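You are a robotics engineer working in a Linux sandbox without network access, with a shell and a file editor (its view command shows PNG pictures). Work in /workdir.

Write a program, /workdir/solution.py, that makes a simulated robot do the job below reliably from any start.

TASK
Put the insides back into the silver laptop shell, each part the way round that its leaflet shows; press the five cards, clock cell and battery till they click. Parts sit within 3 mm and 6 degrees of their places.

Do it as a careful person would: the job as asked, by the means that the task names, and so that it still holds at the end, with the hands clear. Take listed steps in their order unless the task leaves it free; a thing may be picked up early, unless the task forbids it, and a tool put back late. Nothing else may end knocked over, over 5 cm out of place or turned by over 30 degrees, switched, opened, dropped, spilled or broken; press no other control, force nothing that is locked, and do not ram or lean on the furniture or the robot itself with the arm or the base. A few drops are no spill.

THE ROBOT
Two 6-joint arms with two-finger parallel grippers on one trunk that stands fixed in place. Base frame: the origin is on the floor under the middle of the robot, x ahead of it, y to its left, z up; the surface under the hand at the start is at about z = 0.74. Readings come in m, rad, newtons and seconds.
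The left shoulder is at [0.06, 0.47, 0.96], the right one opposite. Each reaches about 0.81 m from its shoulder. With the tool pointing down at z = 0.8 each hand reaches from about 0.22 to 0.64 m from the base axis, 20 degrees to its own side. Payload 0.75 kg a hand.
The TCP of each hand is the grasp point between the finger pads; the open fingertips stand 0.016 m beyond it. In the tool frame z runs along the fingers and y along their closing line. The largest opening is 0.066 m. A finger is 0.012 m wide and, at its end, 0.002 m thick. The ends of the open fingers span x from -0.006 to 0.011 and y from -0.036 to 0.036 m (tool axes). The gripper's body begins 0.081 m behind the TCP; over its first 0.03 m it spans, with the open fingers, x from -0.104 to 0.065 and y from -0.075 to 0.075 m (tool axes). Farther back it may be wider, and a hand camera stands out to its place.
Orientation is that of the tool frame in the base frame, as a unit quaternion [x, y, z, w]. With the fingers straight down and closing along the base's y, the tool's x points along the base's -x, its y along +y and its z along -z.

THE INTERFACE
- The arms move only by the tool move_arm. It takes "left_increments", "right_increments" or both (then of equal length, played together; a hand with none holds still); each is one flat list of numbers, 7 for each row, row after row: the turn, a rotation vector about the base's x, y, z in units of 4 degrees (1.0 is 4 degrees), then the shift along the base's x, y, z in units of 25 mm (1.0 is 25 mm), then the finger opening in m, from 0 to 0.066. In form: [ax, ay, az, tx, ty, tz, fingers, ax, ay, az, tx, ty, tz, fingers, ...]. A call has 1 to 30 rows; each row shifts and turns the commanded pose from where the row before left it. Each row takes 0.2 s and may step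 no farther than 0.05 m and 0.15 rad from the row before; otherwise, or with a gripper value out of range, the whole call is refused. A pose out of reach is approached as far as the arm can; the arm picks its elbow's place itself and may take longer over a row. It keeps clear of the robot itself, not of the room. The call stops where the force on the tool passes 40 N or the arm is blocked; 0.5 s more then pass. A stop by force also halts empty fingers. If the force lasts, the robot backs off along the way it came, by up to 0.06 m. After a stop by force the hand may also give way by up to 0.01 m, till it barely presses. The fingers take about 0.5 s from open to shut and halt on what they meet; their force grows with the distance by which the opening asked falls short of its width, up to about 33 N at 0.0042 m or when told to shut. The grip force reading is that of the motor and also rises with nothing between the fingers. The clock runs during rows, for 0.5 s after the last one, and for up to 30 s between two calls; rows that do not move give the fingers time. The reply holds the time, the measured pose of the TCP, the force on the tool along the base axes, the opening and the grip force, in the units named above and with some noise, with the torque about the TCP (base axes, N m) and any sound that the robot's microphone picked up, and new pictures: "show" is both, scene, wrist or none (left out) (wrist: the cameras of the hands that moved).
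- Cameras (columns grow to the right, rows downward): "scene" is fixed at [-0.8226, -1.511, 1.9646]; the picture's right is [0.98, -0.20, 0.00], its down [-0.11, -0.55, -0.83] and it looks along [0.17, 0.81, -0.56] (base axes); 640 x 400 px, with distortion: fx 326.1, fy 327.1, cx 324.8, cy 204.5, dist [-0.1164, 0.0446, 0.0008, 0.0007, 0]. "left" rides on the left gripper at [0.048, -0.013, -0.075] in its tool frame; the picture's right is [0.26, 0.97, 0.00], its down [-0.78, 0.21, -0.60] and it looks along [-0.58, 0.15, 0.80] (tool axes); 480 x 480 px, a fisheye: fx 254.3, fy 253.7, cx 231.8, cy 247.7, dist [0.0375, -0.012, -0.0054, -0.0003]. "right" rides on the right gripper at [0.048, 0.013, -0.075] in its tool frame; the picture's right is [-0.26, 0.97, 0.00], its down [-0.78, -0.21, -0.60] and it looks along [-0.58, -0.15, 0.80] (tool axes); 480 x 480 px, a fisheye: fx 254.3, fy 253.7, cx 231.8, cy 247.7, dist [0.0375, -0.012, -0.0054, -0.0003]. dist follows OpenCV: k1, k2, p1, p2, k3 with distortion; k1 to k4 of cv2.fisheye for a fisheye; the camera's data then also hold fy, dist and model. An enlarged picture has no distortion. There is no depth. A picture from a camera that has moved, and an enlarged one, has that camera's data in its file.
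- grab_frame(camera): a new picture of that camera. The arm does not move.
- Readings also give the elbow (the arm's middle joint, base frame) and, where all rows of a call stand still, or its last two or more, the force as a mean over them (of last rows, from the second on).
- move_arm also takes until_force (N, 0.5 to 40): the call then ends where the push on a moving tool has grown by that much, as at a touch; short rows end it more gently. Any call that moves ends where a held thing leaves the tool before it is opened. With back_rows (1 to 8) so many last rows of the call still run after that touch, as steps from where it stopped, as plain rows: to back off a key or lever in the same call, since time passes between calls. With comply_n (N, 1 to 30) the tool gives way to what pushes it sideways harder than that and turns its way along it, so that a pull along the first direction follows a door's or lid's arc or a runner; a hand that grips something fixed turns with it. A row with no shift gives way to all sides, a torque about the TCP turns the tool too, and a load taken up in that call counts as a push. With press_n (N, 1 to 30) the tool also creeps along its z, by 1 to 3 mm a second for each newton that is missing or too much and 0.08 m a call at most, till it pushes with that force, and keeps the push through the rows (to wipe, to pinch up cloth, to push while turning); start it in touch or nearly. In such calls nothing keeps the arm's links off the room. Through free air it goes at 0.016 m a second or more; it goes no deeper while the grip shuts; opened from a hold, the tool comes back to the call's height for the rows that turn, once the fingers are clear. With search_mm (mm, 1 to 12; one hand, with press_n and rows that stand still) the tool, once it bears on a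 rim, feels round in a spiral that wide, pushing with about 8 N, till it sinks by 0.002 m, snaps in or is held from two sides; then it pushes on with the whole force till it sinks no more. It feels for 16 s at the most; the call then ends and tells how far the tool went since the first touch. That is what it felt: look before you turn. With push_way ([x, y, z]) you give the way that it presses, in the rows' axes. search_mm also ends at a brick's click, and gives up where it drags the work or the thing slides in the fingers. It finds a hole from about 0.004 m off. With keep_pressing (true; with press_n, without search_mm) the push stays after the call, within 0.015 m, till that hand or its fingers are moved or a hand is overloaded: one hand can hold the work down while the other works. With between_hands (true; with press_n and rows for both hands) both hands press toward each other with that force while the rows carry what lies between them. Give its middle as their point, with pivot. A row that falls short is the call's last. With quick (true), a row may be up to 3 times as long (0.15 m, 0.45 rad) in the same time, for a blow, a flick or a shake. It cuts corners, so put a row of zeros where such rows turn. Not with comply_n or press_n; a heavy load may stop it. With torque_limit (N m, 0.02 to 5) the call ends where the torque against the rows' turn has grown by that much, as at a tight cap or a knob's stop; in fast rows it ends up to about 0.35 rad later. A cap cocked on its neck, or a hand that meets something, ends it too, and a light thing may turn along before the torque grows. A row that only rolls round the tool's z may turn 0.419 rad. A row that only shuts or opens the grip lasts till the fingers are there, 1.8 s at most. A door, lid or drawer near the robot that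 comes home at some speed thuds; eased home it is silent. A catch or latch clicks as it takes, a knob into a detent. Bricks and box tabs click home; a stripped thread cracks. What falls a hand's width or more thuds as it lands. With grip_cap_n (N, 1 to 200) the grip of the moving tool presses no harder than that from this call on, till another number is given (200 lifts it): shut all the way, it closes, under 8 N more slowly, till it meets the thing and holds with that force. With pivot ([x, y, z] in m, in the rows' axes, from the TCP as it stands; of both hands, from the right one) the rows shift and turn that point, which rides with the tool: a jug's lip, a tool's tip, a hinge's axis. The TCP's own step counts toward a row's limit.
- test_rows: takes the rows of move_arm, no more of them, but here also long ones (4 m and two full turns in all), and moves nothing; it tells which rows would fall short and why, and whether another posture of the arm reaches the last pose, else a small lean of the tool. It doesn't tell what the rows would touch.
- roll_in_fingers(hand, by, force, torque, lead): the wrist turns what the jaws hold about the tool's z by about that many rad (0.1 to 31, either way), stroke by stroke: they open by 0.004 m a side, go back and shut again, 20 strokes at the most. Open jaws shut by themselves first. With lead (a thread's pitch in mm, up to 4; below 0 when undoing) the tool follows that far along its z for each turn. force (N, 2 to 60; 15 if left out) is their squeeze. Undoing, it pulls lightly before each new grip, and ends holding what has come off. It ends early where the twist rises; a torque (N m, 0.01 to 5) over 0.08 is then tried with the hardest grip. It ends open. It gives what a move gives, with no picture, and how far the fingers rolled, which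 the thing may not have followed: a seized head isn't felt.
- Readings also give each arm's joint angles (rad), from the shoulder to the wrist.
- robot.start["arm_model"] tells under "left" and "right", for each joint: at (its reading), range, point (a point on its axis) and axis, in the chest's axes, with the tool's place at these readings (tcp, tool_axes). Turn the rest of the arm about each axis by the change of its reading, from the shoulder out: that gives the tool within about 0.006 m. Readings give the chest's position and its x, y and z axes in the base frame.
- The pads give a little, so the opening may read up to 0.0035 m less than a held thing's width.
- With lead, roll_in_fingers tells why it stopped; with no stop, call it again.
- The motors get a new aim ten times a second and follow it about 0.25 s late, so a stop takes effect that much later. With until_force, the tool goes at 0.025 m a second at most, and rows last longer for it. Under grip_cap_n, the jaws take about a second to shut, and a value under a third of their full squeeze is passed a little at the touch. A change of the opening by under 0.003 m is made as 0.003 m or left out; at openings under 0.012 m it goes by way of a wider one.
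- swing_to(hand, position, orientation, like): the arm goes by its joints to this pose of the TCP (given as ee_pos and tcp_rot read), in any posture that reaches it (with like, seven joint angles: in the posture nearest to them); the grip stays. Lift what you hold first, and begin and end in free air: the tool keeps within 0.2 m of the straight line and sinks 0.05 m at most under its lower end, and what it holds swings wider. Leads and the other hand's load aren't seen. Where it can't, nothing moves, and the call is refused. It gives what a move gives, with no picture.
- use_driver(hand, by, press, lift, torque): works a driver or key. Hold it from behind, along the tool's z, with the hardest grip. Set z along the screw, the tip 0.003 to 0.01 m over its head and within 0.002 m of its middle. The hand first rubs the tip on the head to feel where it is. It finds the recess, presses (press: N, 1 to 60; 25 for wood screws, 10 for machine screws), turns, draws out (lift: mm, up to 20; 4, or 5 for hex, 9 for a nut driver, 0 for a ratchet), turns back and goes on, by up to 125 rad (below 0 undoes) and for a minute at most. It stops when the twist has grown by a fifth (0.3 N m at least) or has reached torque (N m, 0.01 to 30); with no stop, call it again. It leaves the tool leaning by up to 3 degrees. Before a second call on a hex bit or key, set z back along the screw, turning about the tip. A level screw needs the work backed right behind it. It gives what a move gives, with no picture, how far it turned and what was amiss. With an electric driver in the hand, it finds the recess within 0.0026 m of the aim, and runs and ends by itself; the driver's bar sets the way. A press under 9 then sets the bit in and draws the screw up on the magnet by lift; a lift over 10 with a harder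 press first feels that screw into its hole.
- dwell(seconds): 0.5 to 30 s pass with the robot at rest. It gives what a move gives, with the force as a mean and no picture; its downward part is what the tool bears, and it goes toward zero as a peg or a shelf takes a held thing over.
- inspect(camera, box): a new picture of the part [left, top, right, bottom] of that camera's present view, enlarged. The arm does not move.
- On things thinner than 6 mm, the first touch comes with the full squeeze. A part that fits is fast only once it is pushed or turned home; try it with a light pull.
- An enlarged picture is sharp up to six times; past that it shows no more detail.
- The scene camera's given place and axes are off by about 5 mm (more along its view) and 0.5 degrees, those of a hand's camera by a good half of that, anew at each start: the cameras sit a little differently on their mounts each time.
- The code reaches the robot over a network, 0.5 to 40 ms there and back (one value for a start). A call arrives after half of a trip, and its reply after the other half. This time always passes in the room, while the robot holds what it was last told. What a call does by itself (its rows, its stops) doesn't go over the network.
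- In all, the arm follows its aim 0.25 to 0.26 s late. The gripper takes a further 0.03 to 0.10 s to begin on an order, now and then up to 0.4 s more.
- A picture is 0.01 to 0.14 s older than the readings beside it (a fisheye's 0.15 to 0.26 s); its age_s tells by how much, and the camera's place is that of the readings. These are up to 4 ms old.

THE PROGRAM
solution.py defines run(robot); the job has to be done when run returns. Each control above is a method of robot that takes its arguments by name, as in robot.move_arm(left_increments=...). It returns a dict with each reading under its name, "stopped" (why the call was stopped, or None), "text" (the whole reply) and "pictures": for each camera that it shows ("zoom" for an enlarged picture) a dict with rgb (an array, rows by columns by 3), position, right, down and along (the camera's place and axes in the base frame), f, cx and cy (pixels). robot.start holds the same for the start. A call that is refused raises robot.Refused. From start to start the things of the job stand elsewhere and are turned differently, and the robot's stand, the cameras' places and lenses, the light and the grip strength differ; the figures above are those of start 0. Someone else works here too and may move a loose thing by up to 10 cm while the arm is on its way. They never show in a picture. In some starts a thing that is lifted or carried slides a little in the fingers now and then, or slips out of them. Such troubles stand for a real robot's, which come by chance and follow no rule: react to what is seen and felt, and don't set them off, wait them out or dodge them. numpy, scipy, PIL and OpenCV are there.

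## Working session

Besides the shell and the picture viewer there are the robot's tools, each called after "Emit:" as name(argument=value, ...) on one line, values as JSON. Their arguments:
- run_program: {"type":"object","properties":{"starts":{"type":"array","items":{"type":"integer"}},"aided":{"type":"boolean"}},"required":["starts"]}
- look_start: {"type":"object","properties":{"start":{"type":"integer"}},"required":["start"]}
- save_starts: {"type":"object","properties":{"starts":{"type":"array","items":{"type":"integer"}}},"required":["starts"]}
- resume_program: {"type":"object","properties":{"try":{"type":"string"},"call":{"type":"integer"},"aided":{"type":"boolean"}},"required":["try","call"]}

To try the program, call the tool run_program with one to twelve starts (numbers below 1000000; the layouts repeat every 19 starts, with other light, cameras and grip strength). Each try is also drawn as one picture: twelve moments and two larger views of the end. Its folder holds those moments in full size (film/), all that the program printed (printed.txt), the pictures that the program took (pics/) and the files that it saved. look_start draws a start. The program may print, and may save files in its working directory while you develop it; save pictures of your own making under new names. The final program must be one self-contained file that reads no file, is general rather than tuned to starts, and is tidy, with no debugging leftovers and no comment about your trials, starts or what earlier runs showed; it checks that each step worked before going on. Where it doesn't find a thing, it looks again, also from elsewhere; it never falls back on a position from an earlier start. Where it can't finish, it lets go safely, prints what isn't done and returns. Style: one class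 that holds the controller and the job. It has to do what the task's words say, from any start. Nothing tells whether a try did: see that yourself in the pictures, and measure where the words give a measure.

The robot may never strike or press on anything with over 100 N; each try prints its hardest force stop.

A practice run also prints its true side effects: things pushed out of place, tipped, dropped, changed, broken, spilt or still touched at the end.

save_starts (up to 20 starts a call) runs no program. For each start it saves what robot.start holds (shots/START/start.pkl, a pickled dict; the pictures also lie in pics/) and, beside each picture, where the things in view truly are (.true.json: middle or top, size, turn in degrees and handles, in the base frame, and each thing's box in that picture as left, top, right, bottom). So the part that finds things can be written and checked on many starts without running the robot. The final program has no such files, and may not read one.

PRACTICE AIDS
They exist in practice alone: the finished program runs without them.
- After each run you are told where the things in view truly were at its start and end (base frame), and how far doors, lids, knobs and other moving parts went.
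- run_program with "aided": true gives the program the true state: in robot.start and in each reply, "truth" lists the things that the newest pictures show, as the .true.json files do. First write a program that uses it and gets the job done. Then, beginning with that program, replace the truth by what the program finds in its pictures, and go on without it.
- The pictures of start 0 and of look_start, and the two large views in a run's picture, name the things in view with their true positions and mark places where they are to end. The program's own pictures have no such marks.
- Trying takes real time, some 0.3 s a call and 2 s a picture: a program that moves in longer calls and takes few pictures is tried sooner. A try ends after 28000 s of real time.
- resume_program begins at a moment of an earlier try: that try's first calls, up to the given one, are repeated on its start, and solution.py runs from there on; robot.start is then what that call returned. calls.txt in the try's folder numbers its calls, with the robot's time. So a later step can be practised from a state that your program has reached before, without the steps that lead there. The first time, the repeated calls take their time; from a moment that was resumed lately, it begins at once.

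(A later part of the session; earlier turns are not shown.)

```bash
cd /workdir; cat src/c_vision.py src/m_motion.py
```

```text
# Seeing. A view is an undistorted picture with its camera's pose; its fourth channel tells what is not hidden.

def project(view, points):
    local = apply(inverse(view.camera), points)
    return local[..., :2] / np.maximum(local[..., 2:], 1e-4) * view.focal + view.centre


def sample(image, pixels):
    pixels = np.clip(pixels, -9, 9999).astype(np.float32)
    return cv2.remap(image, pixels[..., 0], pixels[..., 1], cv2.INTER_LINEAR)


def tones(rgb):
    return np.log(np.asarray(rgb, np.float32) + 14)


def level(solid, z):
    return np.c_[solid.outline, np.full(len(solid.outline), z)]


def corners(solids):
    return np.vstack([level(solid, z) for solid in solids for z in (solid.low, solid.high)])


def daylight(image, before):
    """How far the tones of the mat lie from its own colour; `before` where too little of it shows."""
    red, green, blue = np.moveaxis(image[::3, ::3, :3], 2, 0)
    mat = (blue - red > .25) & (green - red > .12) & (green > 4.3)
    return np.median(image[::3, ::3, :3][mat], 0) - tones(COLOURS['mat']) if mat.mean() > .15 else before


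def make_view(picture, camera, light):
    image = np.dstack([tones(picture['rgb']), np.ones(picture['rgb'].shape[:2], np.float32)])
    return SimpleNamespace(image=image, camera=camera, focal=picture['f'], centre=np.array([picture['cx'], picture['cy']]),
                           light=daylight(image, light))


def hide(view, bodies):
    """The view with convex bodies, given by their corners, marked as hiding what lies behind them."""
    mask = np.ones(view.image.shape[:2], np.uint8)
    for body in bodies:
        depth = apply(inverse(view.camera), body)[:, 2:] - .015
        ahead = depth[:, 0] > 0
        if ahead.any():
            cuts = body[ahead, None] + (body[~ahead] - body[ahead, None]) * depth[ahead, None] / (depth[ahead, None] - depth[~ahead])
            outline = project(view, np.vstack([body[ahead], cuts.reshape(-1, 3)]))
            cv2.fillConvexPoly(mask, cv2.convexHull(np.int32(np.clip(outline, -3e4, 3e4))), 0)
    image = view.image.copy()
    image[..., 3] *= mask
    return SimpleNamespace(**{**vars(view), 'image': image})


def cast(eye, points):
    """Where the rays from the eye through the points meet the plane z = 0."""
    return eye[:2] + (points[..., :2] - eye[:2]) * eye[2] / np.maximum(eye[2] - points[..., 2:], 1e-3)


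def paint(solids, eye, origin, size, step):
    """The face seen at each cell of the plane z = 0: 2 i + 1 on top of solid i, 2 i + 2 on its side, else 0."""
    faces = np.zeros(np.ceil(size[::-1] / step).astype(int) + 1, np.int16)
    levels = sorted({z for solid in solids for z in (solid.low, solid.high)})

    def fill(points, face):
        outline = np.rint((cast(eye, points) - origin) / step * 8).astype(np.int32)
        cv2.fillConvexPoly(faces, cv2.convexHull(outline), face, shift=3)

    for below, above in zip(levels[:1] + levels, levels):
        for index, solid in enumerate(solids):
            if solid.low <= below < above <= solid.high:
                fill(np.vstack([level(solid, below), level(solid, above)]), 2 * index + 2)
        for index, solid in enumerate(solids):
            if solid.high == above:
                fill(level(solid, above), 2 * index + 1)
    return faces


def edges(solids):
    """Start, end and solid of all level edges, and whether each is an upper one."""
    rings = [(index, level(solid, z), z == solid.high) for index, solid in enumerate(solids) for z in dict.fromkeys((solid.high, solid.low))]
    return (np.vstack([ring for _, ring, _ in rings]), np.vstack([np.roll(ring, -1, 0) for _, ring, _ in rings]),
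            np.concatenate([[index] * len(ring) for index, ring, _ in rings]),
            np.concatenate([[upper] * len(ring) for _, ring, upper in rings]))


PROFILE = 4


def match_edges(solids, place, view, step, reach):
    """For points on the visible edges: how well the picture agrees at each shift across the edge, in steps."""
    start, end, owner, upper = edges(solids)
    length = norm(end - start)
    ends = np.cumsum(length)
    at = np.arange(step, ends[-1], np.clip(ends[-1] / 1200, 2 * step, 7 * step))
    edge = np.searchsorted(ends, at)
    share = 1 - (ends[edge] - at) / length[edge]
    points = start[edge] + (end - start)[edge] * share[:, None]
    normals = np.cross(unit(end - start), UP)[edge]
    eye = apply(inverse(place), view.camera[:3, 3])
    keep = sample(view.image[..., 3], project(view, apply(place, points))[None])[0] > .99
    keep &= (upper[edge] | (((eye - points) * normals).sum(1) > 0)) & (norm(eye - points) < 2.5 * (eye[2] - points[:, 2]))
    if keep.sum() < 8:
        return None
    edge, share, points, normals = edge[keep], share[keep], points[keep], normals[keep]
    spots = cast(eye, points)
    origin = spots.min(0) - (PROFILE + 3) * step
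    faces = paint(solids, eye, origin, np.ptp(spots, axis=0) + (2 * PROFILE + 6) * step, step / 3)
    fine = np.arange(-3 * PROFILE - 3, 3 * PROFILE + 4)
    cells = np.rint((spots - origin)[:, None] * 3 / step + fine[:, None] * normals[:, None, :2]).astype(int)
    faces = faces[cells[..., 1], cells[..., 0]]
    keep = (faces[:, 3 * PROFILE + 1] - 1) // 2 == owner[edge]
    if keep.sum() < 8:
        return None
    edge, share, points, normals, spots, faces = (values[keep] for values in (edge, share, points, normals, spots, faces))

    pixel = np.median(norm(eye - points)) / view.focal
    image = cv2.GaussianBlur(view.image, (0, 0), max(.5, .7 * step / pixel))
    shifts = np.arange(-reach - PROFILE, reach + PROFILE + 1)
    line = np.c_[spots, np.zeros(len(spots))][:, None] + shifts[:, None] * normals[:, None] * step
    real = np.mean([sample(image, project(view, apply(place, line + np.cross(normals, UP)[:, None] * step * side)))
                    for side in (-1, 0, 1)], 0)
    palette = tones([(0, 0, 0)] + [np.multiply(COLOURS[solid.colour], shade) for solid in solids for shade in (1, .45)])
    drawn = palette[faces]
    tops = faces[:, 3:-3:3] % 2 == 1
    drawn += np.median((real[:, reach:-reach, :3] - drawn[:, 3:-3:3])[tops], 0) if tops.any() else 0
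    mirrors = np.array([False] + [solid.colour == 'metal' for solid in solids for _ in SIDES])[faces]
    sheen = palette[faces] + (np.median(real[:, :reach + 2, :3].mean(2), 1)[:, None] - palette[faces].mean(2))[..., None]
    drawn = np.where(mirrors[..., None], sheen, drawn)
    drawn = np.where(((faces == 0) | mirrors & (faces % 2 == 0))[..., None], real[:, -3:, :3].mean(1)[:, None], drawn)
    drawn = gaussian_filter1d(drawn, 2.6, axis=1)[:, 3:-3:3]

    taper = np.hanning(2 * PROFILE + 2)[1:-1]
    expected = np.diff(drawn, axis=1)
    found = sliding_window_view(np.diff(real[..., :3], axis=1), 2 * PROFILE, axis=1)
    contrast = np.einsum('ntc,ntc,t->n', expected, expected, taper)[:, None]
    energy = np.einsum('nkct,nkct,t->nk', found, found, taper)
    scores = np.einsum('ntc,nkct,t->nk', expected, found, taper) / np.sqrt((contrast + 1e-6) * (energy + .03 * contrast + 4e-4))
    clear = sliding_window_view(real[..., 3], 2 * PROFILE + 1, axis=1)[..., 1:-1].min(2) > .95
    keep = clear[:, reach] & (contrast[:, 0] > np.where(mirrors.any(1), .003, .012))
    depth = eye[2] - points[:, 2:]
    pull = (normals + UP * ((points - eye) * normals).sum(1)[:, None] / depth) * eye[2] / depth / step
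    return SimpleNamespace(scores=(scores * clear)[keep], rows=np.c_[pull, np.cross(points, pull)][keep], owner=owner[edge][keep],
                           edge=edge[keep], share=share[keep], points=points[keep]) if keep.sum() >= 8 else None


def pick_peaks(scores, expected, spread):
    """The best shift near the expected one in each row of scores, and its score."""
    reach, rows = scores.shape[1] // 2, np.arange(len(scores))
    before, middle, after = scores[:, :-2], scores[:, 1:-1], scores[:, 2:]
    shifts = np.arange(1 - reach, reach) + np.clip((after - before) / np.maximum(4 * middle - 2 * before - 2 * after, 1e-6), -.5, .5)
    peaks = np.where((middle >= before) & (middle > after), np.maximum(middle, 0), 0)
    best = np.argmax(peaks ** 3 / (1 + ((shifts - expected[:, None]) / spread) ** 2), 1)
    return shifts[rows, best], peaks[rows, best]


def best_slide(scores, rows, doubt):
    """The shift and turn in the plane, out of a lattice of them, that brings the most edges into agreement."""
    reach = scores.shape[1] // 2
    span = np.minimum(reach / np.maximum(np.percentile(np.abs(rows), 90, axis=0), 1e-9), 2.5 * doubt)
    lattice = np.mgrid[-1:1:13j, -1:1:13j, 0:1, 0:1, 0:1, -1:1:9j].reshape(6, -1).T * span
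    shifts = np.clip(np.rint(lattice @ rows.T).astype(int), -reach - 1, reach + 1)
    gains = np.pad(np.maximum(scores, 0) ** 3, ((0, 0), (1, 1)))
    return lattice[np.argmax(gains[np.arange(len(rows)), shifts + reach + 1].sum(1) - np.square(lattice / doubt).sum(1) / 2)]


def fit(solids, guess, views, doubt, error=4 * MM):
    """Fits a shape's pose to its edges in the views. `doubt` is the guess's spread along and about its own axes."""
    finest = max(.2 * MM, min(1.25 * apply(inverse(guess), view.camera[:3, 3])[2] / view.focal for view in views))
    coarsest = max(error / 8, finest)
    steps = np.geomspace(coarsest, finest, int(np.log(coarsest / finest) / np.log(2.2) + 1.9))
    place, prior = guess, np.diag(1 / np.square(doubt))
    for stage, step in enumerate([coarsest, *steps[1:], finest]):
        matches = [match for view in views for match in [match_edges(solids, place, view, step, 6 if stage else 10)] if match]
        if not matches:
            return SimpleNamespace(pose=guess, quality=0, count=0, information=np.zeros((6, 6)))
        scores, rows, owner = (np.concatenate([getattr(match, key) for match in matches]) for key in ('scores', 'rows', 'owner'))
        back = difference(inverse(place) @ guess, np.eye(4))
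        change = np.zeros(6) if stage else best_slide(scores, rows, np.array(doubt))
        for spread in (3, 3, 2, 2, 1.5, 1, .8, .8):
            shifts, peaks = pick_peaks(scores, rows @ change, spread)
            weights = np.clip(2 * peaks - .7, 0, 1) / (1 + ((shifts - rows @ change) / spread) ** 2) ** 2 / (2 + len(rows) / 100)
            information = rows.T * weights @ rows
            change = np.linalg.solve(information + prior, rows.T * weights @ shifts + prior @ back)
        place = place @ nudged(np.eye(4), change)
    agrees = (peaks > .55) & (np.abs(shifts - rows @ change) < 1.8)
    weights = 1 / np.sqrt(np.bincount(owner)[owner] + 4)
    return SimpleNamespace(pose=place, quality=agrees @ weights / weights.sum(), count=agrees.sum(), information=information)


def refit(solids, guess, views, doubt, error=4 * MM):
    """A fit that, as long as it comes out poor, is begun anew from beside the guess."""
    best = fit(solids, guess, views, doubt, error)
    score = 1.45 * best.quality * best.count
    for x, y in ((1, 0), (-1, 0), (0, 1), (0, -1)):
        if best.quality < .75:
            again = fit(solids, guess @ flat(.7 * error * x, .7 * error * y, 0), views, doubt, error / 2)
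            if again.quality * again.count > score:
                best, score = again, again.quality * again.count
    return best


def doubts(kind, shift, height, tilt, yaw):
    """The spread of a guess. The round cell shows no turn, and a plate on edge shows little of its height and tilt."""
    if 'upright' in kind:
        shift, height, tilt = shift + .002, height / 5, tilt / 5
    return [shift, shift, height, tilt, tilt, .001 if kind == 'cell' else yaw]


def handedness(view, place):
    """How much more a hinge looks like the right one than like the left one, in standard deviations."""
    x, y = MM * np.array(np.meshgrid(np.arange(-15, 16), np.arange(-17, 18)))
    image = hide(view, [apply(place, corners([solid])) for solid in SHAPES['hinge'][1:]]).image
    image = cv2.GaussianBlur(image, (0, 0), .4 * MM * view.focal / norm(view.camera[:3, 3] - place[:3, 3]))
    image = sample(image, project(view, apply(place, np.dstack([x, y, 0 * x + .002]))))
    seen = cv2.erode(np.float32(image[..., 3] > .99), np.ones((3, 3)))
    fine, coarse = (cv2.GaussianBlur(image[..., 1] * seen, (0, 0), size) / (cv2.GaussianBlur(seen, (0, 0), size) + 1e-6)
                    for size in (.7, 2.5))
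    pattern = np.vstack([-MOTTLING[::-1, ::-1], np.zeros((7, 15)), MOTTLING]) * seen[1::2, 1::2]
    return (np.tanh((fine - coarse) / .015)[1::2, 1::2] * pattern).sum() / (np.linalg.norm(pattern) + 1e-6)


SHINY = ('silver', 'steel', 'metal', 'chrome', 'brass', 'black', 'soot')
HUES = np.float32([[1 / 3, 1, 0], [1 / 3, -1, -1], [1 / 3, 0, 1]])


def survey(view, centre, half, step):
    """The view on a level square round a point: how much each cell is like each colour, the light taken from the mat."""
    line = np.arange(-half, half, step)
    image = cv2.GaussianBlur(view.image, (0, 0), max(.3, .4 * step * view.focal / norm(view.camera[:3, 3] - centre)))
    image = sample(image, project(view, centre + np.dstack([*np.meshgrid(line, line), np.zeros((len(line), len(line)))])))
    seen = image[..., 3] > .99
    features = (image[..., :3] - view.light) @ HUES
    likeness = {}
    for name, colour in COLOURS.items():
        hue = tones(colour) @ HUES
        apart = (features - hue) / np.float32([.3 if name in SHINY else .22, *(.06 + .12 * norm(hue[1:])) * np.array([1, 1.3])])
        likeness[name] = np.float16(seen / (1 + np.square(apart).sum(2) / 5) ** 2)
    likeness[''] = np.maximum(likeness['mat'], likeness['pink'])
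    return SimpleNamespace(likeness=likeness, seen=seen, origin=centre - (half, half, 0), step=step)


@cache
def stencils(kind, step):
    """For each turn of a shape and each of its colours: plus where the colour should be, minus round about."""
    solids = SHAPES[kind]
    radius = norm(corners(solids)[:, :2]).max()
    cells = 2 * int(radius / step + 4.5) + 1
    middle = (4 * cells - 1) / 2
    faces = paint(solids, UP * 99, np.full(2, -middle * step / 4), np.full(2, cells * step), step / 4)[:4 * cells, :4 * cells]
    names = np.array([''] + [solid.colour for solid in solids for _ in SIDES])[faces]
    around = cv2.dilate(np.uint8(faces > 0), np.ones((25, 25))) > 0
    areas = {name: around & (names == name) for name in sorted(set(names.flat)) if (names == name).sum() > 16 * 14}
    shares = np.sqrt([area.sum() for area in areas.values()])
    weights = np.dstack([area / area.sum() - .7 * (around & ~area) / (around & ~area).sum() for area in areas.values()])
    weights = 16 * weights.astype(np.float32)
    yaws = np.linspace(0, 360, 4 * int(radius / step * .7 + 1), endpoint=False) if kind != 'cell' else [0.]
    turned = (cv2.warpAffine(weights, cv2.getRotationMatrix2D((middle, middle), -yaw, 1), weights.shape[:2]) for yaw in yaws)
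    turned = [cv2.split(cv2.resize(stencil, (cells, cells), interpolation=cv2.INTER_AREA)) for stencil in turned]
    return list(areas), shares / shares.sum(), np.radians(yaws), turned


def search(kind, plan, count=2):
    """The places in a survey that look most like a kind of thing, as (score, x, y, yaw)."""
    radius = norm(corners(SHAPES[kind])[:, :2]).max()
    shrink = max(1, int(np.sqrt(radius * .7 * MM) / 2.2 / plan.step + .5))
    step = plan.step * shrink
    names, shares, yaws, turned = stencils(kind, round(step, 5))
    size = len(plan.likeness['']) // shrink
    layers = [np.float32(plan.likeness[name][:size * shrink, :size * shrink]) for name in names]
    layers = [np.pad(cv2.resize(layer, (size, size), interpolation=cv2.INTER_AREA), len(turned[0][0]) // 2) for layer in layers]
    scores = np.array([sum(share * np.log(.08 + np.maximum(cv2.matchTemplate(layer, stencil, cv2.TM_CCORR), 0))
                           for layer, stencil, share in zip(layers, stencil_set, shares)) for stencil_set in turned])
    best, found = np.exp(scores.max(0)), []
    for _ in range(count):
        row, column = np.unravel_index(best.argmax(), best.shape)
        found.append((best[row, column], *(plan.origin[:2] + np.array([column, row]) * step + (step - plan.step) / 2),
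                      yaws[scores[:, row, column].argmax()]))
        cv2.circle(best, (int(column), int(row)), int(radius / step * .7), -1, -1)
    return found


WIDEST = .066
TABLE = .74
TIP = pose((.003, 0, .0165))
LENS = {'left': np.array([.045, -.013, -.0915]), 'right': np.array([.045, .013, -.0915])}
LANDMARKS = MM * np.array([(-115, 80, 8), (110, 85, 8), (-115, -25, 8), (135, -90, 8), (55, -80, 8), (45, 45, 8), (-80, -95, 8)])
POSTURES = (0, 5), (0, -20), (0, 42), (70, 18), (140, -8), (-70, 30), (-140, -8), (0, 30), (35, 42)
ERROR_SPREAD = np.r_[np.tile([.02, .01, .01, .04, .04, .04, .003, .003, .003, .006, .006, .006], 2), .1, .1, .001, .0002, .0002, .2]
SWEEP = (.29, .13), (.48, .11), (.67, .11), (.67, .32), (.48, .32), (.29, .32), (.29, .53), (.48, .53), (.67, .53)
# Points of the gripper that have to keep before the face of the robot's stand, or above its top and the arms' bases on it.
BULK = MM * np.array([*product((-105, 55), (-20, 20), (-110, -134, -158)), *product((-24, 21), (-65, 65), (-35, -78, -121))])
STAND, STAND_TOP, BASE_TOP = .181, .845, .891
PARKED = {hand: pose((.3, SHOULDER[hand][1], .93), tool_axes(0)) for hand in HANDS}


class LaptopAssembler:
    """Puts the parts back into the laptop. A step that does not work out raises a RuntimeError and is tried anew."""

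    def __init__(self, robot):
        self.robot = robot
        self.reading = robot.start
        self.troubles = RuntimeError, ValueError, cv2.error, robot.Refused
        self.offsets = {hand: np.zeros(6) for hand in HANDS}
        self.mount = {hand: np.eye(4) for hand in HANDS}
        self.optics = {hand: (picture['f'], (picture['cx'], picture['cy']), self.lens(hand, picture))
                       for hand in HANDS for picture in [robot.start['pictures'][hand]]}
        self.table = TABLE
        self.shell = SimpleNamespace(kind='shell', solids=SHAPES['shell'], pose=None)
        self.parts = []
        for kind, base, x, y, z, yaw in STEPS:
            base = next(thing for thing in (self.shell, *self.parts) if thing.kind == base)
            self.parts.append(SimpleNamespace(kind=kind, solids=SHAPES[kind], pose=None, base=base, placed=False, clicked=False,
                                              trouble='its turn did not come', lying=None,
                                              home=flat(x * MM, y * MM, z * MM, yaw * DEG)))
        self.clutter = []
        self.mat = None
        self.barred = []
        self.clicks = 0
        self.held = {hand: None for hand in HANDS}
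        self.light = {hand: 0 for hand in HANDS}
        self.blur = {hand: 5 * MM for hand in HANDS}
        self.opening = {hand: WIDEST for hand in HANDS}
        self.aim = {hand: self.joints(hand) + slack(hand, self.joints(hand))[0] for hand in HANDS}

    # Moving. All poses are those of the point between the fingertips.

    def joints(self, hand):
        rough = np.array(self.reading[hand + '_joint angles'])[[0, 1, 3, 4, 5, 6]] * MIRROR[hand]
        tool = pose(self.reading[hand + '_ee_pos'], Rotation.from_quat(self.reading[hand + '_tcp_rot']).as_matrix())
        fine = backward(hand, tool, rough)
        return fine if np.abs(fine - rough).max() < .03 else rough

    def tip(self, hand):
        return forward(hand, self.joints(hand) + self.offsets[hand])[0] @ TIP

    def solve(self, hand, tip, near=None):
        return backward(hand, tip @ inverse(TIP), near) - self.offsets[hand]

    def line(self, hand, goals, pace, start=None, near=None):
        """Joint angles along straight lines through the goals, one set for each row."""
        start, path = (self.tip(hand), [self.joints(hand)]) if start is None else (start, [near])
        for goal in goals:
            step = difference(goal, start)
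            count = int(max(norm(step[:3]) / pace, norm(step[3:]) / min(.11, 10 * pace))) + 1
            for share in np.arange(1, count + 1) / count:
                path.append(self.solve(hand, nudged(start, step * share), path[-1]))
                if np.isnan(path[-1]).any():
                    raise RuntimeError('out of reach')
            start = goal
        return path[1:]

    def play(self, hand, path, push=None, opening=None, wait=0, free=True, **options):
        """Follows joint angles, aiming ahead by the joints' sag and friction and by the force to push with."""
        if opening is not None:
            self.opening[hand] = float(np.clip(opening, 0, WIDEST))
        start = before = self.joints(hand)
        sense, aims = np.zeros(6), []
        for q, force in zip(path, np.broadcast_to(np.zeros(3) if push is None else push, (len(path), 3))):
            sense = np.clip(sense + (q - before) / .0007, -1, 1)
            sag, band = slack(hand, q)
            aims.append(q + sag + band * sense + force @ forward(hand, q)[1][:3] / STIFFNESS)
            before = q
        stopped = self.send(hand, aims + [aims[-1] if aims else self.aim[hand]] * wait, options)
        q = self.joints(hand)
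        sag, band = slack(hand, q)
        if free and not stopped:
            slid = (q - start) * sense > .0015
            lead = self.aim[hand] - q - sag
            self.aim[hand] = self.aim[hand] + .7 * (np.where(slid, band * sense, np.clip(lead, -band, band)) - lead)
        return stopped

    def send(self, hand, aims, options):
        rows, before = [], forward(hand, self.aim[hand])[0]
        for aim in aims:
            after = forward(hand, aim)[0]
            step = difference(after, before)
            count = int(max(norm(step[:3]) / .048, norm(step[3:]) / .145)) + 1
            rows += [[*step[3:] / count / (4 * DEG), *step[:3] / count / .025, self.opening[hand]]] * count
            before = after
        for first in range(0, len(rows), 30):
            increments = [float(value) for row in rows[first:first + 30] for value in row]
            self.reading = self.robot.move_arm(**{hand + '_increments': increments}, **options)
            self.clicks += any(sound in self.reading['text'] for sound in ('snap', 'click'))
            if self.reading['stopped']:
                self.aim[hand] = self.joints(hand)
                if self.held[hand] and 'left the tool' in self.reading['stopped']:
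                    self.lose(hand)
                return self.reading['stopped']
        self.aim[hand] = aims[-1]

    def move(self, hand, *goals, pace=.02, **options):
        return self.play(hand, self.line(hand, goals, pace), **options)

    def steering(self, hand, goal):
        """What the held part, or else the fingertips, lack to a goal in x, y, z and turn, and the joint steps for each of these.
        The shoulder does the upright part, and the wrist, which has the least friction, the rest."""
        place = self.tip(hand) @ self.held[hand].place if self.held[hand] else self.tip(hand)
        tool, jacobian = forward(hand, self.joints(hand) + self.offsets[hand])
        jacobian[:3] += np.cross(jacobian[3:].T, (place - tool)[:3, 3]).T
        steps, rows = np.eye(6)[:, [1, 3, 4, 5]], [0, 1, 2, 5]
        return difference(goal, place)[rows], steps @ np.linalg.inv((jacobian @ steps)[rows])

    def bearing(self, hand):
        """The upward force that the shoulder feels, its own friction included."""
        force = np.array(self.reading.get(hand + '_mean force', self.reading[hand + '_ft_force']))
        lever = apply(self.tip(hand), (0, 0, -HAND)) - SHOULDER[hand]
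        return force[2] - lever[2] * (force[:2] @ lever[:2]) / (lever[:2] @ lever[:2])

    def hover(self, hand, tip):
        """Comes down slowly to a pose; gives the bearing beyond which the hand can be taken to touch something."""
        self.move(hand, tip, pace=.004, wait=2)
        heavy = self.held[hand] and HANDLING[self.held[hand].part.kind].squeeze > 50
        return np.clip(self.bearing(hand), 0 if heavy else 2.2, 4) + 2.5

    def lower(self, hand, goal, stop, rim, touch):
        """Lets the hand down to a height over a goal, or till it touches, and gives the height reached.
        It is lined up with the goal by the time that it passes the height of a rim."""
        patience = 5
        for _ in range(40):
            miss, steps = self.steering(hand, goal)
            height = -miss[2]
            if height < stop + .4 * MM or self.bearing(hand) > touch:
                break
            sink = min(height - stop, max(1.1 * MM, (height - (rim if height > rim - 1.5 * MM else max(stop, 0))) / 2))
            if height < rim - 1.5 * MM and self.held[hand]:
                miss *= 0
            elif patience and rim < height < rim + 2.5 * MM and norm(miss[:2]) + .02 * abs(miss[3]) > .45 * MM:
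                sink, patience = 0, patience - 1
            self.send(hand, [self.aim[hand] + steps @ (miss * (.7, .7, 0, .7) - (0, 0, sink, 0))] * 3, {})
            if "robot's body" in self.reading['text']:
                self.barred.append(self.tip(hand))
                raise RuntimeError('the arm would meet the robot')
        return height

    def hop(self, hand, goal, rise):
        """Lifts the hand a little and leaves it ready to come down toward a goal."""
        miss, steps = self.steering(hand, goal)
        aim = self.aim[hand] + steps @ (miss * (1, 1, 0, 1) + (0, 0, rise, 0))
        over = aim + steps[:, 2] * 1.5 * MM - 2 * slack(hand, self.joints(hand))[1] * (0, 1, 0, 0, 0, 0)
        self.send(hand, [over, over, (over + aim) / 2, aim, aim, aim], {})

    def allowed(self, hand, tips, margin=.02):
        """Whether the arm reaches poses with its gripper clear of the table and of the robot's own stand."""
        x, y, z = np.moveaxis(apply(tips, BULK), -1, 0)
        free = np.all((x > STAND) | (z > np.where(np.abs(y - SHOULDER[hand][1]) < .06, BASE_TOP, STAND_TOP)), -1)
        for tip in self.barred:
            free &= (norm((tips - tip)[..., :3, 3]) > .04) | (norm(norm((tips - tip)[..., :3, :3])) > .3)
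        lowest = (tips[..., 2, :3] @ BODY.T).min(-1) + tips[..., 2, 3]
        return free & (lowest > self.table + .022) & (leeway(self.solve(hand, tips)) > margin)

    def ceiling(self, points, reach):
        """A height that is safely above all that lies within reach of some points."""
        tops = [apply(thing.pose, corners(thing.solids))[:, 2].max() for thing in self.things(*self.clutter)
                if norm(points[..., :2] - thing.pose[:2, 3]).min() < reach]
        top = max(tops, default=self.table)
        return top + np.clip(.6 * (top - self.table), .018, .035)

    def raised(self, hand, tip, height):
        """A pose with the hand and its load above a height, drawn in as far as the arm's reach needs."""
        hold = self.held[hand]
        lowest = apply(tip, np.vstack([gripper(self.opening[hand]), *([apply(hold.place, corners(hold.part.solids))] if hold else [])]))
        inward = unit((SHOULDER[hand] - tip[:3, 3]) * (1, 1, 0))
        for back in np.arange(0, .15, .005):
            goal = shifted(tip, UP * max(0, height - lowest[:, 2].min()) + inward * back)
            if leeway(self.solve(hand, goal)) > -.01:
                return goal
        return tip

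    def arc(self, hand, start, goal, first, height):
        """Joint angles along a straight line above a height, with the wrist turning the way that its joints allow."""
        last = self.solve(hand, goal)
        if np.isnan(last).any():
            raise RuntimeError('out of reach')
        count = int(max(norm(goal[:3, 3] - start[:3, 3]) / .035, np.abs(last - first).max() / .12)) + 1
        path = []
        for share in np.arange(1, count + 1) / count:
            q = first + share * (last - first)
            axes = forward(hand, q + self.offsets[hand])[0][:3, :3]
            straight = self.solve(hand, self.raised(hand, pose(start[:3, 3] + share * (goal - start)[:3, 3], axes), height), q)
            path.append(straight if leeway(straight) > -.01 else q)
        return path

    def travel(self, hand, goal, **options):
        """Takes a hand to a pose, above everything on the table and with the other hand out of the way."""
        other = HANDS[hand == 'left']
        if norm(self.tip(other)[:2, 3] - goal[:2, 3]) < .36 and norm(self.tip(other)[:3, 3] - PARKED[other][:3, 3]) > .05:
            self.travel(other, PARKED[other])
        start = self.tip(hand)
        step = difference(goal, start)
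        if norm(step[:2]) < .012 and norm(step[3:]) < .15:
            return self.move(hand, goal, **options)
        hold = self.held[hand]
        reach = .12 + (norm(corners(hold.part.solids)).max() if hold else .08)
        height = max(self.table + (.042 if hold else .075), self.ceiling(np.linspace(start[:2, 3], goal[:2, 3], 20), reach))
        first, last = (self.raised(hand, tip, height) for tip in (start, goal))
        path = self.line(hand, [first, first], .015) if first[2, 3] > start[2, 3] else []
        path += self.arc(hand, first, last, path[-1] if path else self.joints(hand), height)
        path += self.line(hand, [last, goal], .015, last, path[-1]) if last[2, 3] > goal[2, 3] else []
        if self.play(hand, path, **options):
            raise RuntimeError('the %s arm was stopped on its way' % hand)
```

```bash
cd /workdir; cat src/n_look.py src/o_find.py src/p_plan.py
```

```text
    # Looking.

    def lens(self, hand, picture):
        """The pose of a picture's camera relative to the fingertips, before calibration."""
        axes = np.transpose([picture['right'], picture['down'], picture['along']])
        return pose(LENS[hand], forward(hand, self.joints(hand))[0][:3, :3].T @ axes)

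    def snapshot(self, hand, point, size):
        """An enlarged view round a point from where the hand is now."""
        (focal, centre, lens), tip = self.optics[hand], self.tip(hand)
        ray = apply(inverse(tip @ self.mount[hand] @ lens), point)
        half = np.clip(focal * np.arctan(size / 2 / norm(ray)), 45, 200)
        middle = centre + unit(ray[:2]) * focal * np.arctan2(norm(ray[:2]), ray[2])
        middle = np.clip(middle, half, 480 - half)
        picture = self.robot.inspect(camera=hand, box=[int(edge) for edge in (*(middle - half), *(middle + half))])['pictures']['zoom']
        joints, given = self.joints(hand), self.lens(hand, picture)
        view = make_view(picture, tip @ self.mount[hand] @ given, self.light[hand])
        vars(view).update(hand=hand, joints=joints, given=given, point=point, size=size)
        self.light[hand] = view.light
        return hide(view, fingers(tip, self.reading[hand + '_finger_gap'], self.blur[hand]))

    def look(self, point, size, hands=HANDS, distance=.12, wish=None, tilt=.15):
        """Moves a hand's camera over a point and takes a view. `wish` is a heading, from straight out, and a lean."""
        options, floor = [], max(self.table + .058, self.ceiling(point, .16) - .015)
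        for hand in hands:
            outward = np.arctan2(*(point - SHOULDER[hand])[1::-1])
            wished = tool_axes(outward + wish[0] * DEG, wish[1] * DEG) if wish else None
            for heading in outward + np.radians([0, 35, -35, 70, -70, 105, -105, 140, -140]):
                for lean in np.radians([-20, -8, 5, 18, 30, 42]):
                    axes = tool_axes(heading, lean)
                    ray = axes @ (-np.sin(tilt), 0, np.cos(tilt))
                    tip = point - axes @ LENS[hand] - ray * max(distance, size * .9)
                    tip = pose(tip + ray / ray[2] * max(0, floor - tip[2]), axes)
                    if self.allowed(hand, tip, .05):
                        travel = norm(self.solve(hand, tip) - self.joints(hand))
                        options.append((norm(turn_vector(axes @ wished.T)) if wish else np.arccos(-ray[2]) + .1 * travel, hand, tip))
        if not options:
            raise RuntimeError('no place to look from')
        _, hand, tip = min(options, key=lambda option: option[0])
        self.travel(hand, tip, wait=3, opening=WIDEST)
        return self.snapshot(hand, point, size)

    def find_shell(self, hand):
        """A first view of the whole shell, and the shell's pose in it."""
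        for x, y in ((.39, .04), (.45, -.1), (.45, .18), (.3, 0)):
            point = np.array([x, y, self.table + .006])
            view = self.look(point, .42, [hand], tilt=.1)
            fits = [fit(SHAPES['shell'], flat(x, y, self.table, yaw + half), [view], [.02] * 3 + [.06] * 3, .025)
                    for _, x, y, yaw in search('shell', survey(view, point, .33, .003), 3) for half in (0, np.pi)]
            best = max(fits, key=lambda found: found.quality * found.count)
            if best.quality > .65 and best.count > 120:
                return view, best
        raise RuntimeError('the shell was not found')

    def calibrate(self):
        """Finds the shell, the joints' offsets and the cameras' mounts from views of the shell in many postures."""
        sightings, errors = [], np.zeros(30)
        for hand in HANDS:
            sightings.append(self.find_shell(hand))
            origin = self.shell.pose if hand != HANDS[0] else flat(*sightings[0][1].pose[:2, 3], TABLE, yaw_of(sightings[0][1].pose))
            errors = self.adjust(sightings, errors * (np.arange(30) < 24), origin)
            marks = apply(self.shell.pose, LANDMARKS)
            marks = marks[np.argsort(norm(marks - SHOULDER[hand]))]
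            for mark, wish in zip(marks[[1, 0, 2, 3, 0, 1, 0, 4, 2]], POSTURES):
                view = self.look(mark, .16, [hand], wish=wish)
                found = fit(SHAPES['shell'], self.shell.pose, [view], [.005] * 3 + [.02] * 3, 3 * MM + 2.5 * self.blur[hand])
                if found.quality > .65 and found.count > 80:
                    sightings.append((view, found))
                    errors = self.adjust(sightings, errors, origin)
                    self.blur[hand] = max(.5 * MM, .65 * self.blur[hand])
            if self.blur[hand] > .6 * MM:
                raise RuntimeError('the %s arm could not be calibrated' % hand)

    def adjust(self, sightings, errors, origin):
        """Solves for both arms' joint offsets and camera mounts and for the shell's shift from `origin`."""
        measured = []
        for view, found in sightings:
            camera = inverse(found.pose) @ view.camera
            focus = pose(camera[:3, 3] - camera[:3, 2] * camera[2, 3] / camera[2, 2])
            lever = np.eye(6)
            lever[:3, 3:] = np.cross(focus[:3, 3], np.eye(3))
            spread = lever @ np.linalg.inv(found.information + np.eye(6)) @ lever.T + np.diag([.3 * MM] * 3 + [.0015] * 3) ** 2
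            measured.append((view, inverse(camera) @ focus, inverse(focus), np.linalg.inv(np.linalg.cholesky(spread))))

        def unpack(values, hand):
            first, place = 12 * HANDS.index(hand), pose(LENS[hand])
            return values[first:first + 6], nudged(place, values[first + 6:first + 12]) @ inverse(place)

        def misses(values):
            arms, shell = {hand: unpack(values, hand) for hand in HANDS}, inverse(nudged(origin, values[24:]))
            return np.concatenate([values / ERROR_SPREAD] + [
                weight @ difference(back @ shell @ forward(view.hand, view.joints + arms[view.hand][0])[0] @ TIP
                                    @ arms[view.hand][1] @ view.given @ focus, np.eye(4))
                for view, focus, back, weight in measured])

        errors = least_squares(misses, errors, loss='soft_l1', f_scale=2, x_scale=.001, ftol=1e-4).x
        for hand in HANDS:
            self.offsets[hand], self.mount[hand] = unpack(errors, hand)
        self.shell.pose = nudged(origin, errors[24:])
        self.table = self.shell.pose[2, 3]
        return errors

    # Finding the parts.

    def things(self, *without):
        """Everything that is known to lie on the table."""
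        without = [*without, *(hold.part for hold in self.held.values() if hold)]
        return [thing for thing in (self.shell, *self.parts, *self.clutter)
                if thing.pose is not None and all(thing is not other for other in without)]

    def assembly(self, base, without=None):
        """A thing and all the parts that it holds."""
        return [base] + join(self.assembly(part, without) for part in self.parts
                             if part.base is base and part.placed and part is not without)

    def masked(self, views, part, *others):
        """The views without what stands higher than a part, and without the brackets that could be taken for its edges."""
        top = self.middle(part)[2] + MM
        bodies = [apply(thing.pose, corners([solid])) for thing in self.things(part, *others, *self.clutter)
                  for solid in thing.solids[thing.kind in ('shell', 'board'):]
                  if thing.pose[2, 3] + solid.high > top or thing is self.shell and solid.colour == part.solids[0].colour]
        return [hide(view, bodies) for view in views]

    def recognise(self, kind, guess, views, error, method=fit):
        """The best fit of a kind of part near a guess, whichever way round it lies."""
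        doubt = doubts(kind, error, .004, .1 if kind == 'pipe' else .03, .1)
        length, width, _ = np.ptp(corners(SHAPES[kind]), axis=0)
        turns = 1 if kind in EQUAL_TURNS or 'upright' in kind else 4 if abs(length - width) < .0045 else 2
        fits = [method(SHAPES[kind], guess @ flat(0, 0, 0, 2 * np.pi * k / turns), views, doubt, error) for k in range(turns)]
        return max(fits, key=lambda found: found.quality + .02 * (found is fits[0]))

    def spot(self, part, views):
        """Seeks a part in wide views, passing over the places where other parts are known to be.
        The cell is too small there for its edges to be fitted, and goes by its colours alone."""
        candidates = [(*candidate, view) for view in views for candidate in search(part.kind, view.plan)]
        others = [other for other in self.things(part) if other.kind == part.kind or other.kind in THIN and part.kind in THIN]
        tried, best = [other.pose[:2, 3] for other in others], None
        for score, x, y, yaw, view in sorted(candidates, key=lambda candidate: -candidate[0]):
            if score < .27 or best and score < best.score or len(tried) > len(others) + 5:
                break
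            if any(norm(spot - (x, y)) < .02 for spot in tried) or cv2.pointPolygonTest(self.mat, (x, y), True) < -.06:
                continue
            tried.append(np.array([x, y]))
            point, eye = np.array([x, y, view.point[2]]), view.camera[:3, 3]
            near = sorted((other for other in views if np.abs(project(other, point) - 240).max() < 220),
                          key=lambda other: unit(point - other.camera[:3, 3])[2])[:3]
            under = self.surface(point, part)
            for z in (self.table + PEDESTAL, under) if part.kind in THIN and under > self.table else (under,):
                guess = flat(*(eye + (point - eye) * (eye[2] - z - part.solids[0].high) / (eye[2] - point[2]))[:2], z, yaw)
                found = self.recognise(part.kind, guess, near, .005) if part.kind != 'cell' else SimpleNamespace(pose=guess, quality=1)
                found.score = score * min(1, found.quality / .75)
                if found.quality > .45 and (not best or (found.score, found.quality) > (best.score, best.quality)):
                    best = found
        if best and best.score > (.6 if part.kind == 'cell' else .27 if best.quality > .8 else .36):
            part.pose = best.pose
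            return True
        return False

    def surface(self, point, *without):
        """The height of whatever lies under a point."""
        heights = self.table + np.arange(0, .03, .001)
        free = clearance(np.array([[(*point[:2], z)] for z in heights]), self.things(*without)) > 0
        return heights[np.argmax(free)]

    def overview(self, x, y):
        view = self.look(np.array([x, y, self.table + .008]), .38, [HANDS[int(y < 0)]], distance=.3, tilt=0)
        view.plan = survey(view, view.point, .19, .001)
        return view

    def sweep(self):
        """Looks over the whole table and finds the parts that are not in their places."""
        views = [self.overview(x, y * side) for side in SIDES for x, y in SWEEP]
        self.chart(views)
        loose = [(part, part.pose) for part in self.parts if not part.placed and not part.lying]
        for part, _ in loose:
            part.pose = None
        for part, before in sorted(loose, key=lambda pair: -self.span(pair[0])):
            if not self.spot(part, views):
                part.pose = before

    def chart(self, views):
        """Finds the mat, the pink pads and the leaflet."""
        step, origin = .004, np.array([.1, -.8])
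        shares, total = np.zeros((2, 400, 400)), np.full((400, 400), 1e-9)
        for view in views:
            plan = survey(view, np.array([.9, 0, self.table]), .8, step)
            ground = np.dstack([*np.meshgrid(*(origin[:, None] + np.arange(400) * step)), np.full((400, 400), self.table)])
            weight = plan.seen * unit(ground - view.camera[:3, 3])[..., 2] ** 16
            shares += weight * [plan.likeness['mat'], plan.likeness['pink']]
            total += weight

        def patches(mask, size):
            mask = cv2.morphologyEx(np.uint8(mask), cv2.MORPH_OPEN, np.ones((size, size)))
            outlines = cv2.findContours(mask, cv2.RETR_EXTERNAL, cv2.CHAIN_APPROX_SIMPLE)[0]
            return [origin + outline[:, 0] * step for outline in outlines if cv2.contourArea(outline) > 200]

        def thing(kind, outline, slabs):
            outline = cv2.convexHull(np.float32(outline))[:, 0] / MM
            solids = join(prism(outline + (back, 0), 0, high, 'white') for back, high in slabs)
            return SimpleNamespace(kind=kind, solids=solids, pose=flat(0, 0, self.table))

        mat, pink = shares / total > .35
        self.mat = cv2.convexHull(np.float32(np.vstack(patches(mat, 7))))
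        inside = cv2.fillConvexPoly(np.zeros((400, 400), np.uint8), np.int32((self.mat - origin) / step), 1) > 0
        pink = cv2.morphologyEx(np.uint8(pink & inside), cv2.MORPH_CLOSE, np.ones((5, 5))) > 0
        high = PEDESTAL / MM if all(part.placed for part in self.parts if part.kind in THIN) else 5.5
        self.clutter = [thing('pad', cv2.boxPoints(cv2.minAreaRect(np.float32(outline))), [(0, high)]) for outline in patches(pink, 3)]
        self.clutter += [thing('leaflet', outline, [(.3 * high - 12, high) for high in range(40, 360, 40)])
                         for outline in patches(inside & ~mat & ~pink & (total > 1e-6), 17) if outline[:, 0].min() > .6]

    # Planning.

    def strain(self, hand, tips, blind=False):
        """How awkward poses are for an arm and for its camera; infinite where it cannot take them."""
        above = flat(0, 0, .03) @ tips
        spare = np.minimum(leeway(self.solve(hand, tips)), leeway(self.solve(hand, above)) + .05)
        slant = np.arccos(tips[..., 2, :3] @ unit(LENS[hand]))
        cost = .08 / np.maximum(spare, .01) + np.square(np.maximum(0, slant / DEG - 40) / 15)
        return np.where((spare > .05) & (blind | (slant < 63 * DEG)) & self.allowed(hand, tips), cost, np.inf)

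    def crowding(self, part, place, options):
        """The cost of each grip on a part at a place, from the room that the fingers have there."""
        room = clearance(apply(place, options.points), self.things(part))
        return np.where(room > .1 * MM, .8 * MM / (np.maximum(room, 0) + .5 * MM), np.inf)

    def strains(self, places, options):
        """The strain by place, hand and grip."""
        return np.stack([self.strain(hand, places[..., None, :, :] @ options.tips, options.rough) for hand in HANDS], -2)

    def efforts(self, part, place, options):
        return self.strains(place, options) + self.crowding(part, place, options)

    def free_places(self, part):
        """Poses where a part could be put down for a while, on the mat or on the shell's floor."""
        spots = [(x, y, 0) for x in np.arange(-.45, .46, .03) for y in np.arange(-.33, .34, .03) if abs(x) > .2 or abs(y) > .14]
        spots += [(x, y, .004) for x in np.arange(-.16, .17, .02) for y in np.arange(-.093, .1, .0155)]
        spots = [spot for spot in spots for x, y, _ in [apply(self.shell.pose, spot)]
                 if .245 < x < .68 and cv2.pointPolygonTest(self.mat, (x, y), True) > .045]
        places = self.shell.pose @ np.array([flat(*spot, yaw * DEG) for spot in spots for yaw in range(0, 360, 30)])
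        points = apply(places, footprint(part.solids, max(.008, norm(corners(part.solids)).max() / 5))) - UP * .02
        fittings = SimpleNamespace(solids=self.shell.solids[1:], pose=self.shell.pose)
        free = clearance(points, [fittings, *self.things(part, self.shell)]) > .007
        return places[free & ((np.repeat(np.array(spots)[:, 2], 12) > 0) | (clearance(points, [self.shell]) > .007))]

    def tow_path(self, part, place):
        return np.array([nudged(part.pose, difference(place, part.pose) * share) for share in (.15, .4, .7, 1)])

    def tow_places(self, part):
        """Poses that a part can be dragged to in a straight line."""
        paths = np.array([self.tow_path(part, nudged(part.pose, (x, y, 0, 0, 0, yaw * DEG))) for x in np.arange(-.14, .03, .02)
                          for y in np.arange(-.24, .25, .03) for yaw in range(-60, 61, 15)])
        points = apply(paths, footprint(part.solids, .02)) - UP * .02
        return paths[clearance(points, self.things(part)).min(1) > .006, -1]

    def route(self, part, options, taking, away=None):
        """The cheapest next leg of a part's way: a hand, a grip, and the place to put it down at (None for its own).
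        With `away` it is only to be put aside, far from that point."""
        rough, homes = options.rough[0], [part.home @ flat(0, 0, 0, yaw * DEG) for yaw in EQUAL_TURNS.get(part.kind, [0])]
        aside, towed, detour = rough or away is not None, rough and part.kind in TOWING, 6 if part.kind in THIN else 3
        costs = taking + np.array([self.efforts(part, part.base.pose @ home, options) for home in homes]) + (np.inf if aside else 0)
        turned, hand, grip = np.unravel_index(costs.argmin(), costs.shape)
        best = SimpleNamespace(cost=costs.min(), hand=HANDS[hand], grip=grip, relay=None, home=homes[turned])
        places = [] if best.cost < detour + 2 else self.tow_places(part) if towed else self.free_places(part)
        if away is not None:
            places = places[(norm(places[:, :3, 3] - away) > .27) & (places[:, 2, 3] < self.table + .002)]
        if len(places):
            later = grips(part.kind)
            giving = np.min([self.efforts(part, part.base.pose @ home, later) for home in homes], 0)
            giving = np.minimum(giving, 8 if aside and np.isfinite(giving).any() else np.inf) + later.costs
            hopes = np.concatenate([(self.strains(some, options) + taking).min((1, 2)) + (self.strains(some, later) + giving).min((1, 2))
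                                    for some in np.array_split(places, len(places) // 40 + 1)])
            for count, index in enumerate(np.argsort(hopes)[:300]):
                if hopes[index] + detour >= best.cost or count > 20 and best.relay is not None:
                    break
                place = places[index]
                costs = taking + self.efforts(part, shifted(place, UP * 1.5 * MM * (part.kind in THIN)), options)
                cost = costs.min() + (self.efforts(part, place, later) + giving).min() + detour
                if cost < best.cost:
                    hand, grip = np.unravel_index(costs.argmin(), costs.shape)
                    best = SimpleNamespace(cost=cost, hand=HANDS[hand], grip=grip, relay=place)
        best.tip, best.width, best.rough, best.towed = options.tips[best.grip], options.widths[best.grip], rough, towed
        return best

    def plan(self, part, away=None):
        """How to take a part and where to, if at all. One that cannot be pinched well is first brought nearer with a rough grip."""
        for rough in (False, True):
            options = grips(part.kind, rough)
            taking = self.efforts(part, part.pose, options) + options.costs
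            keep = np.flatnonzero(np.isfinite(taking).any(0))
            if len(keep):
                options = SimpleNamespace(**{key: values[keep] for key, values in vars(options).items()})
                leg = self.route(part, options, taking[:, keep], away)
                if np.isfinite(leg.cost):
                    return leg
```

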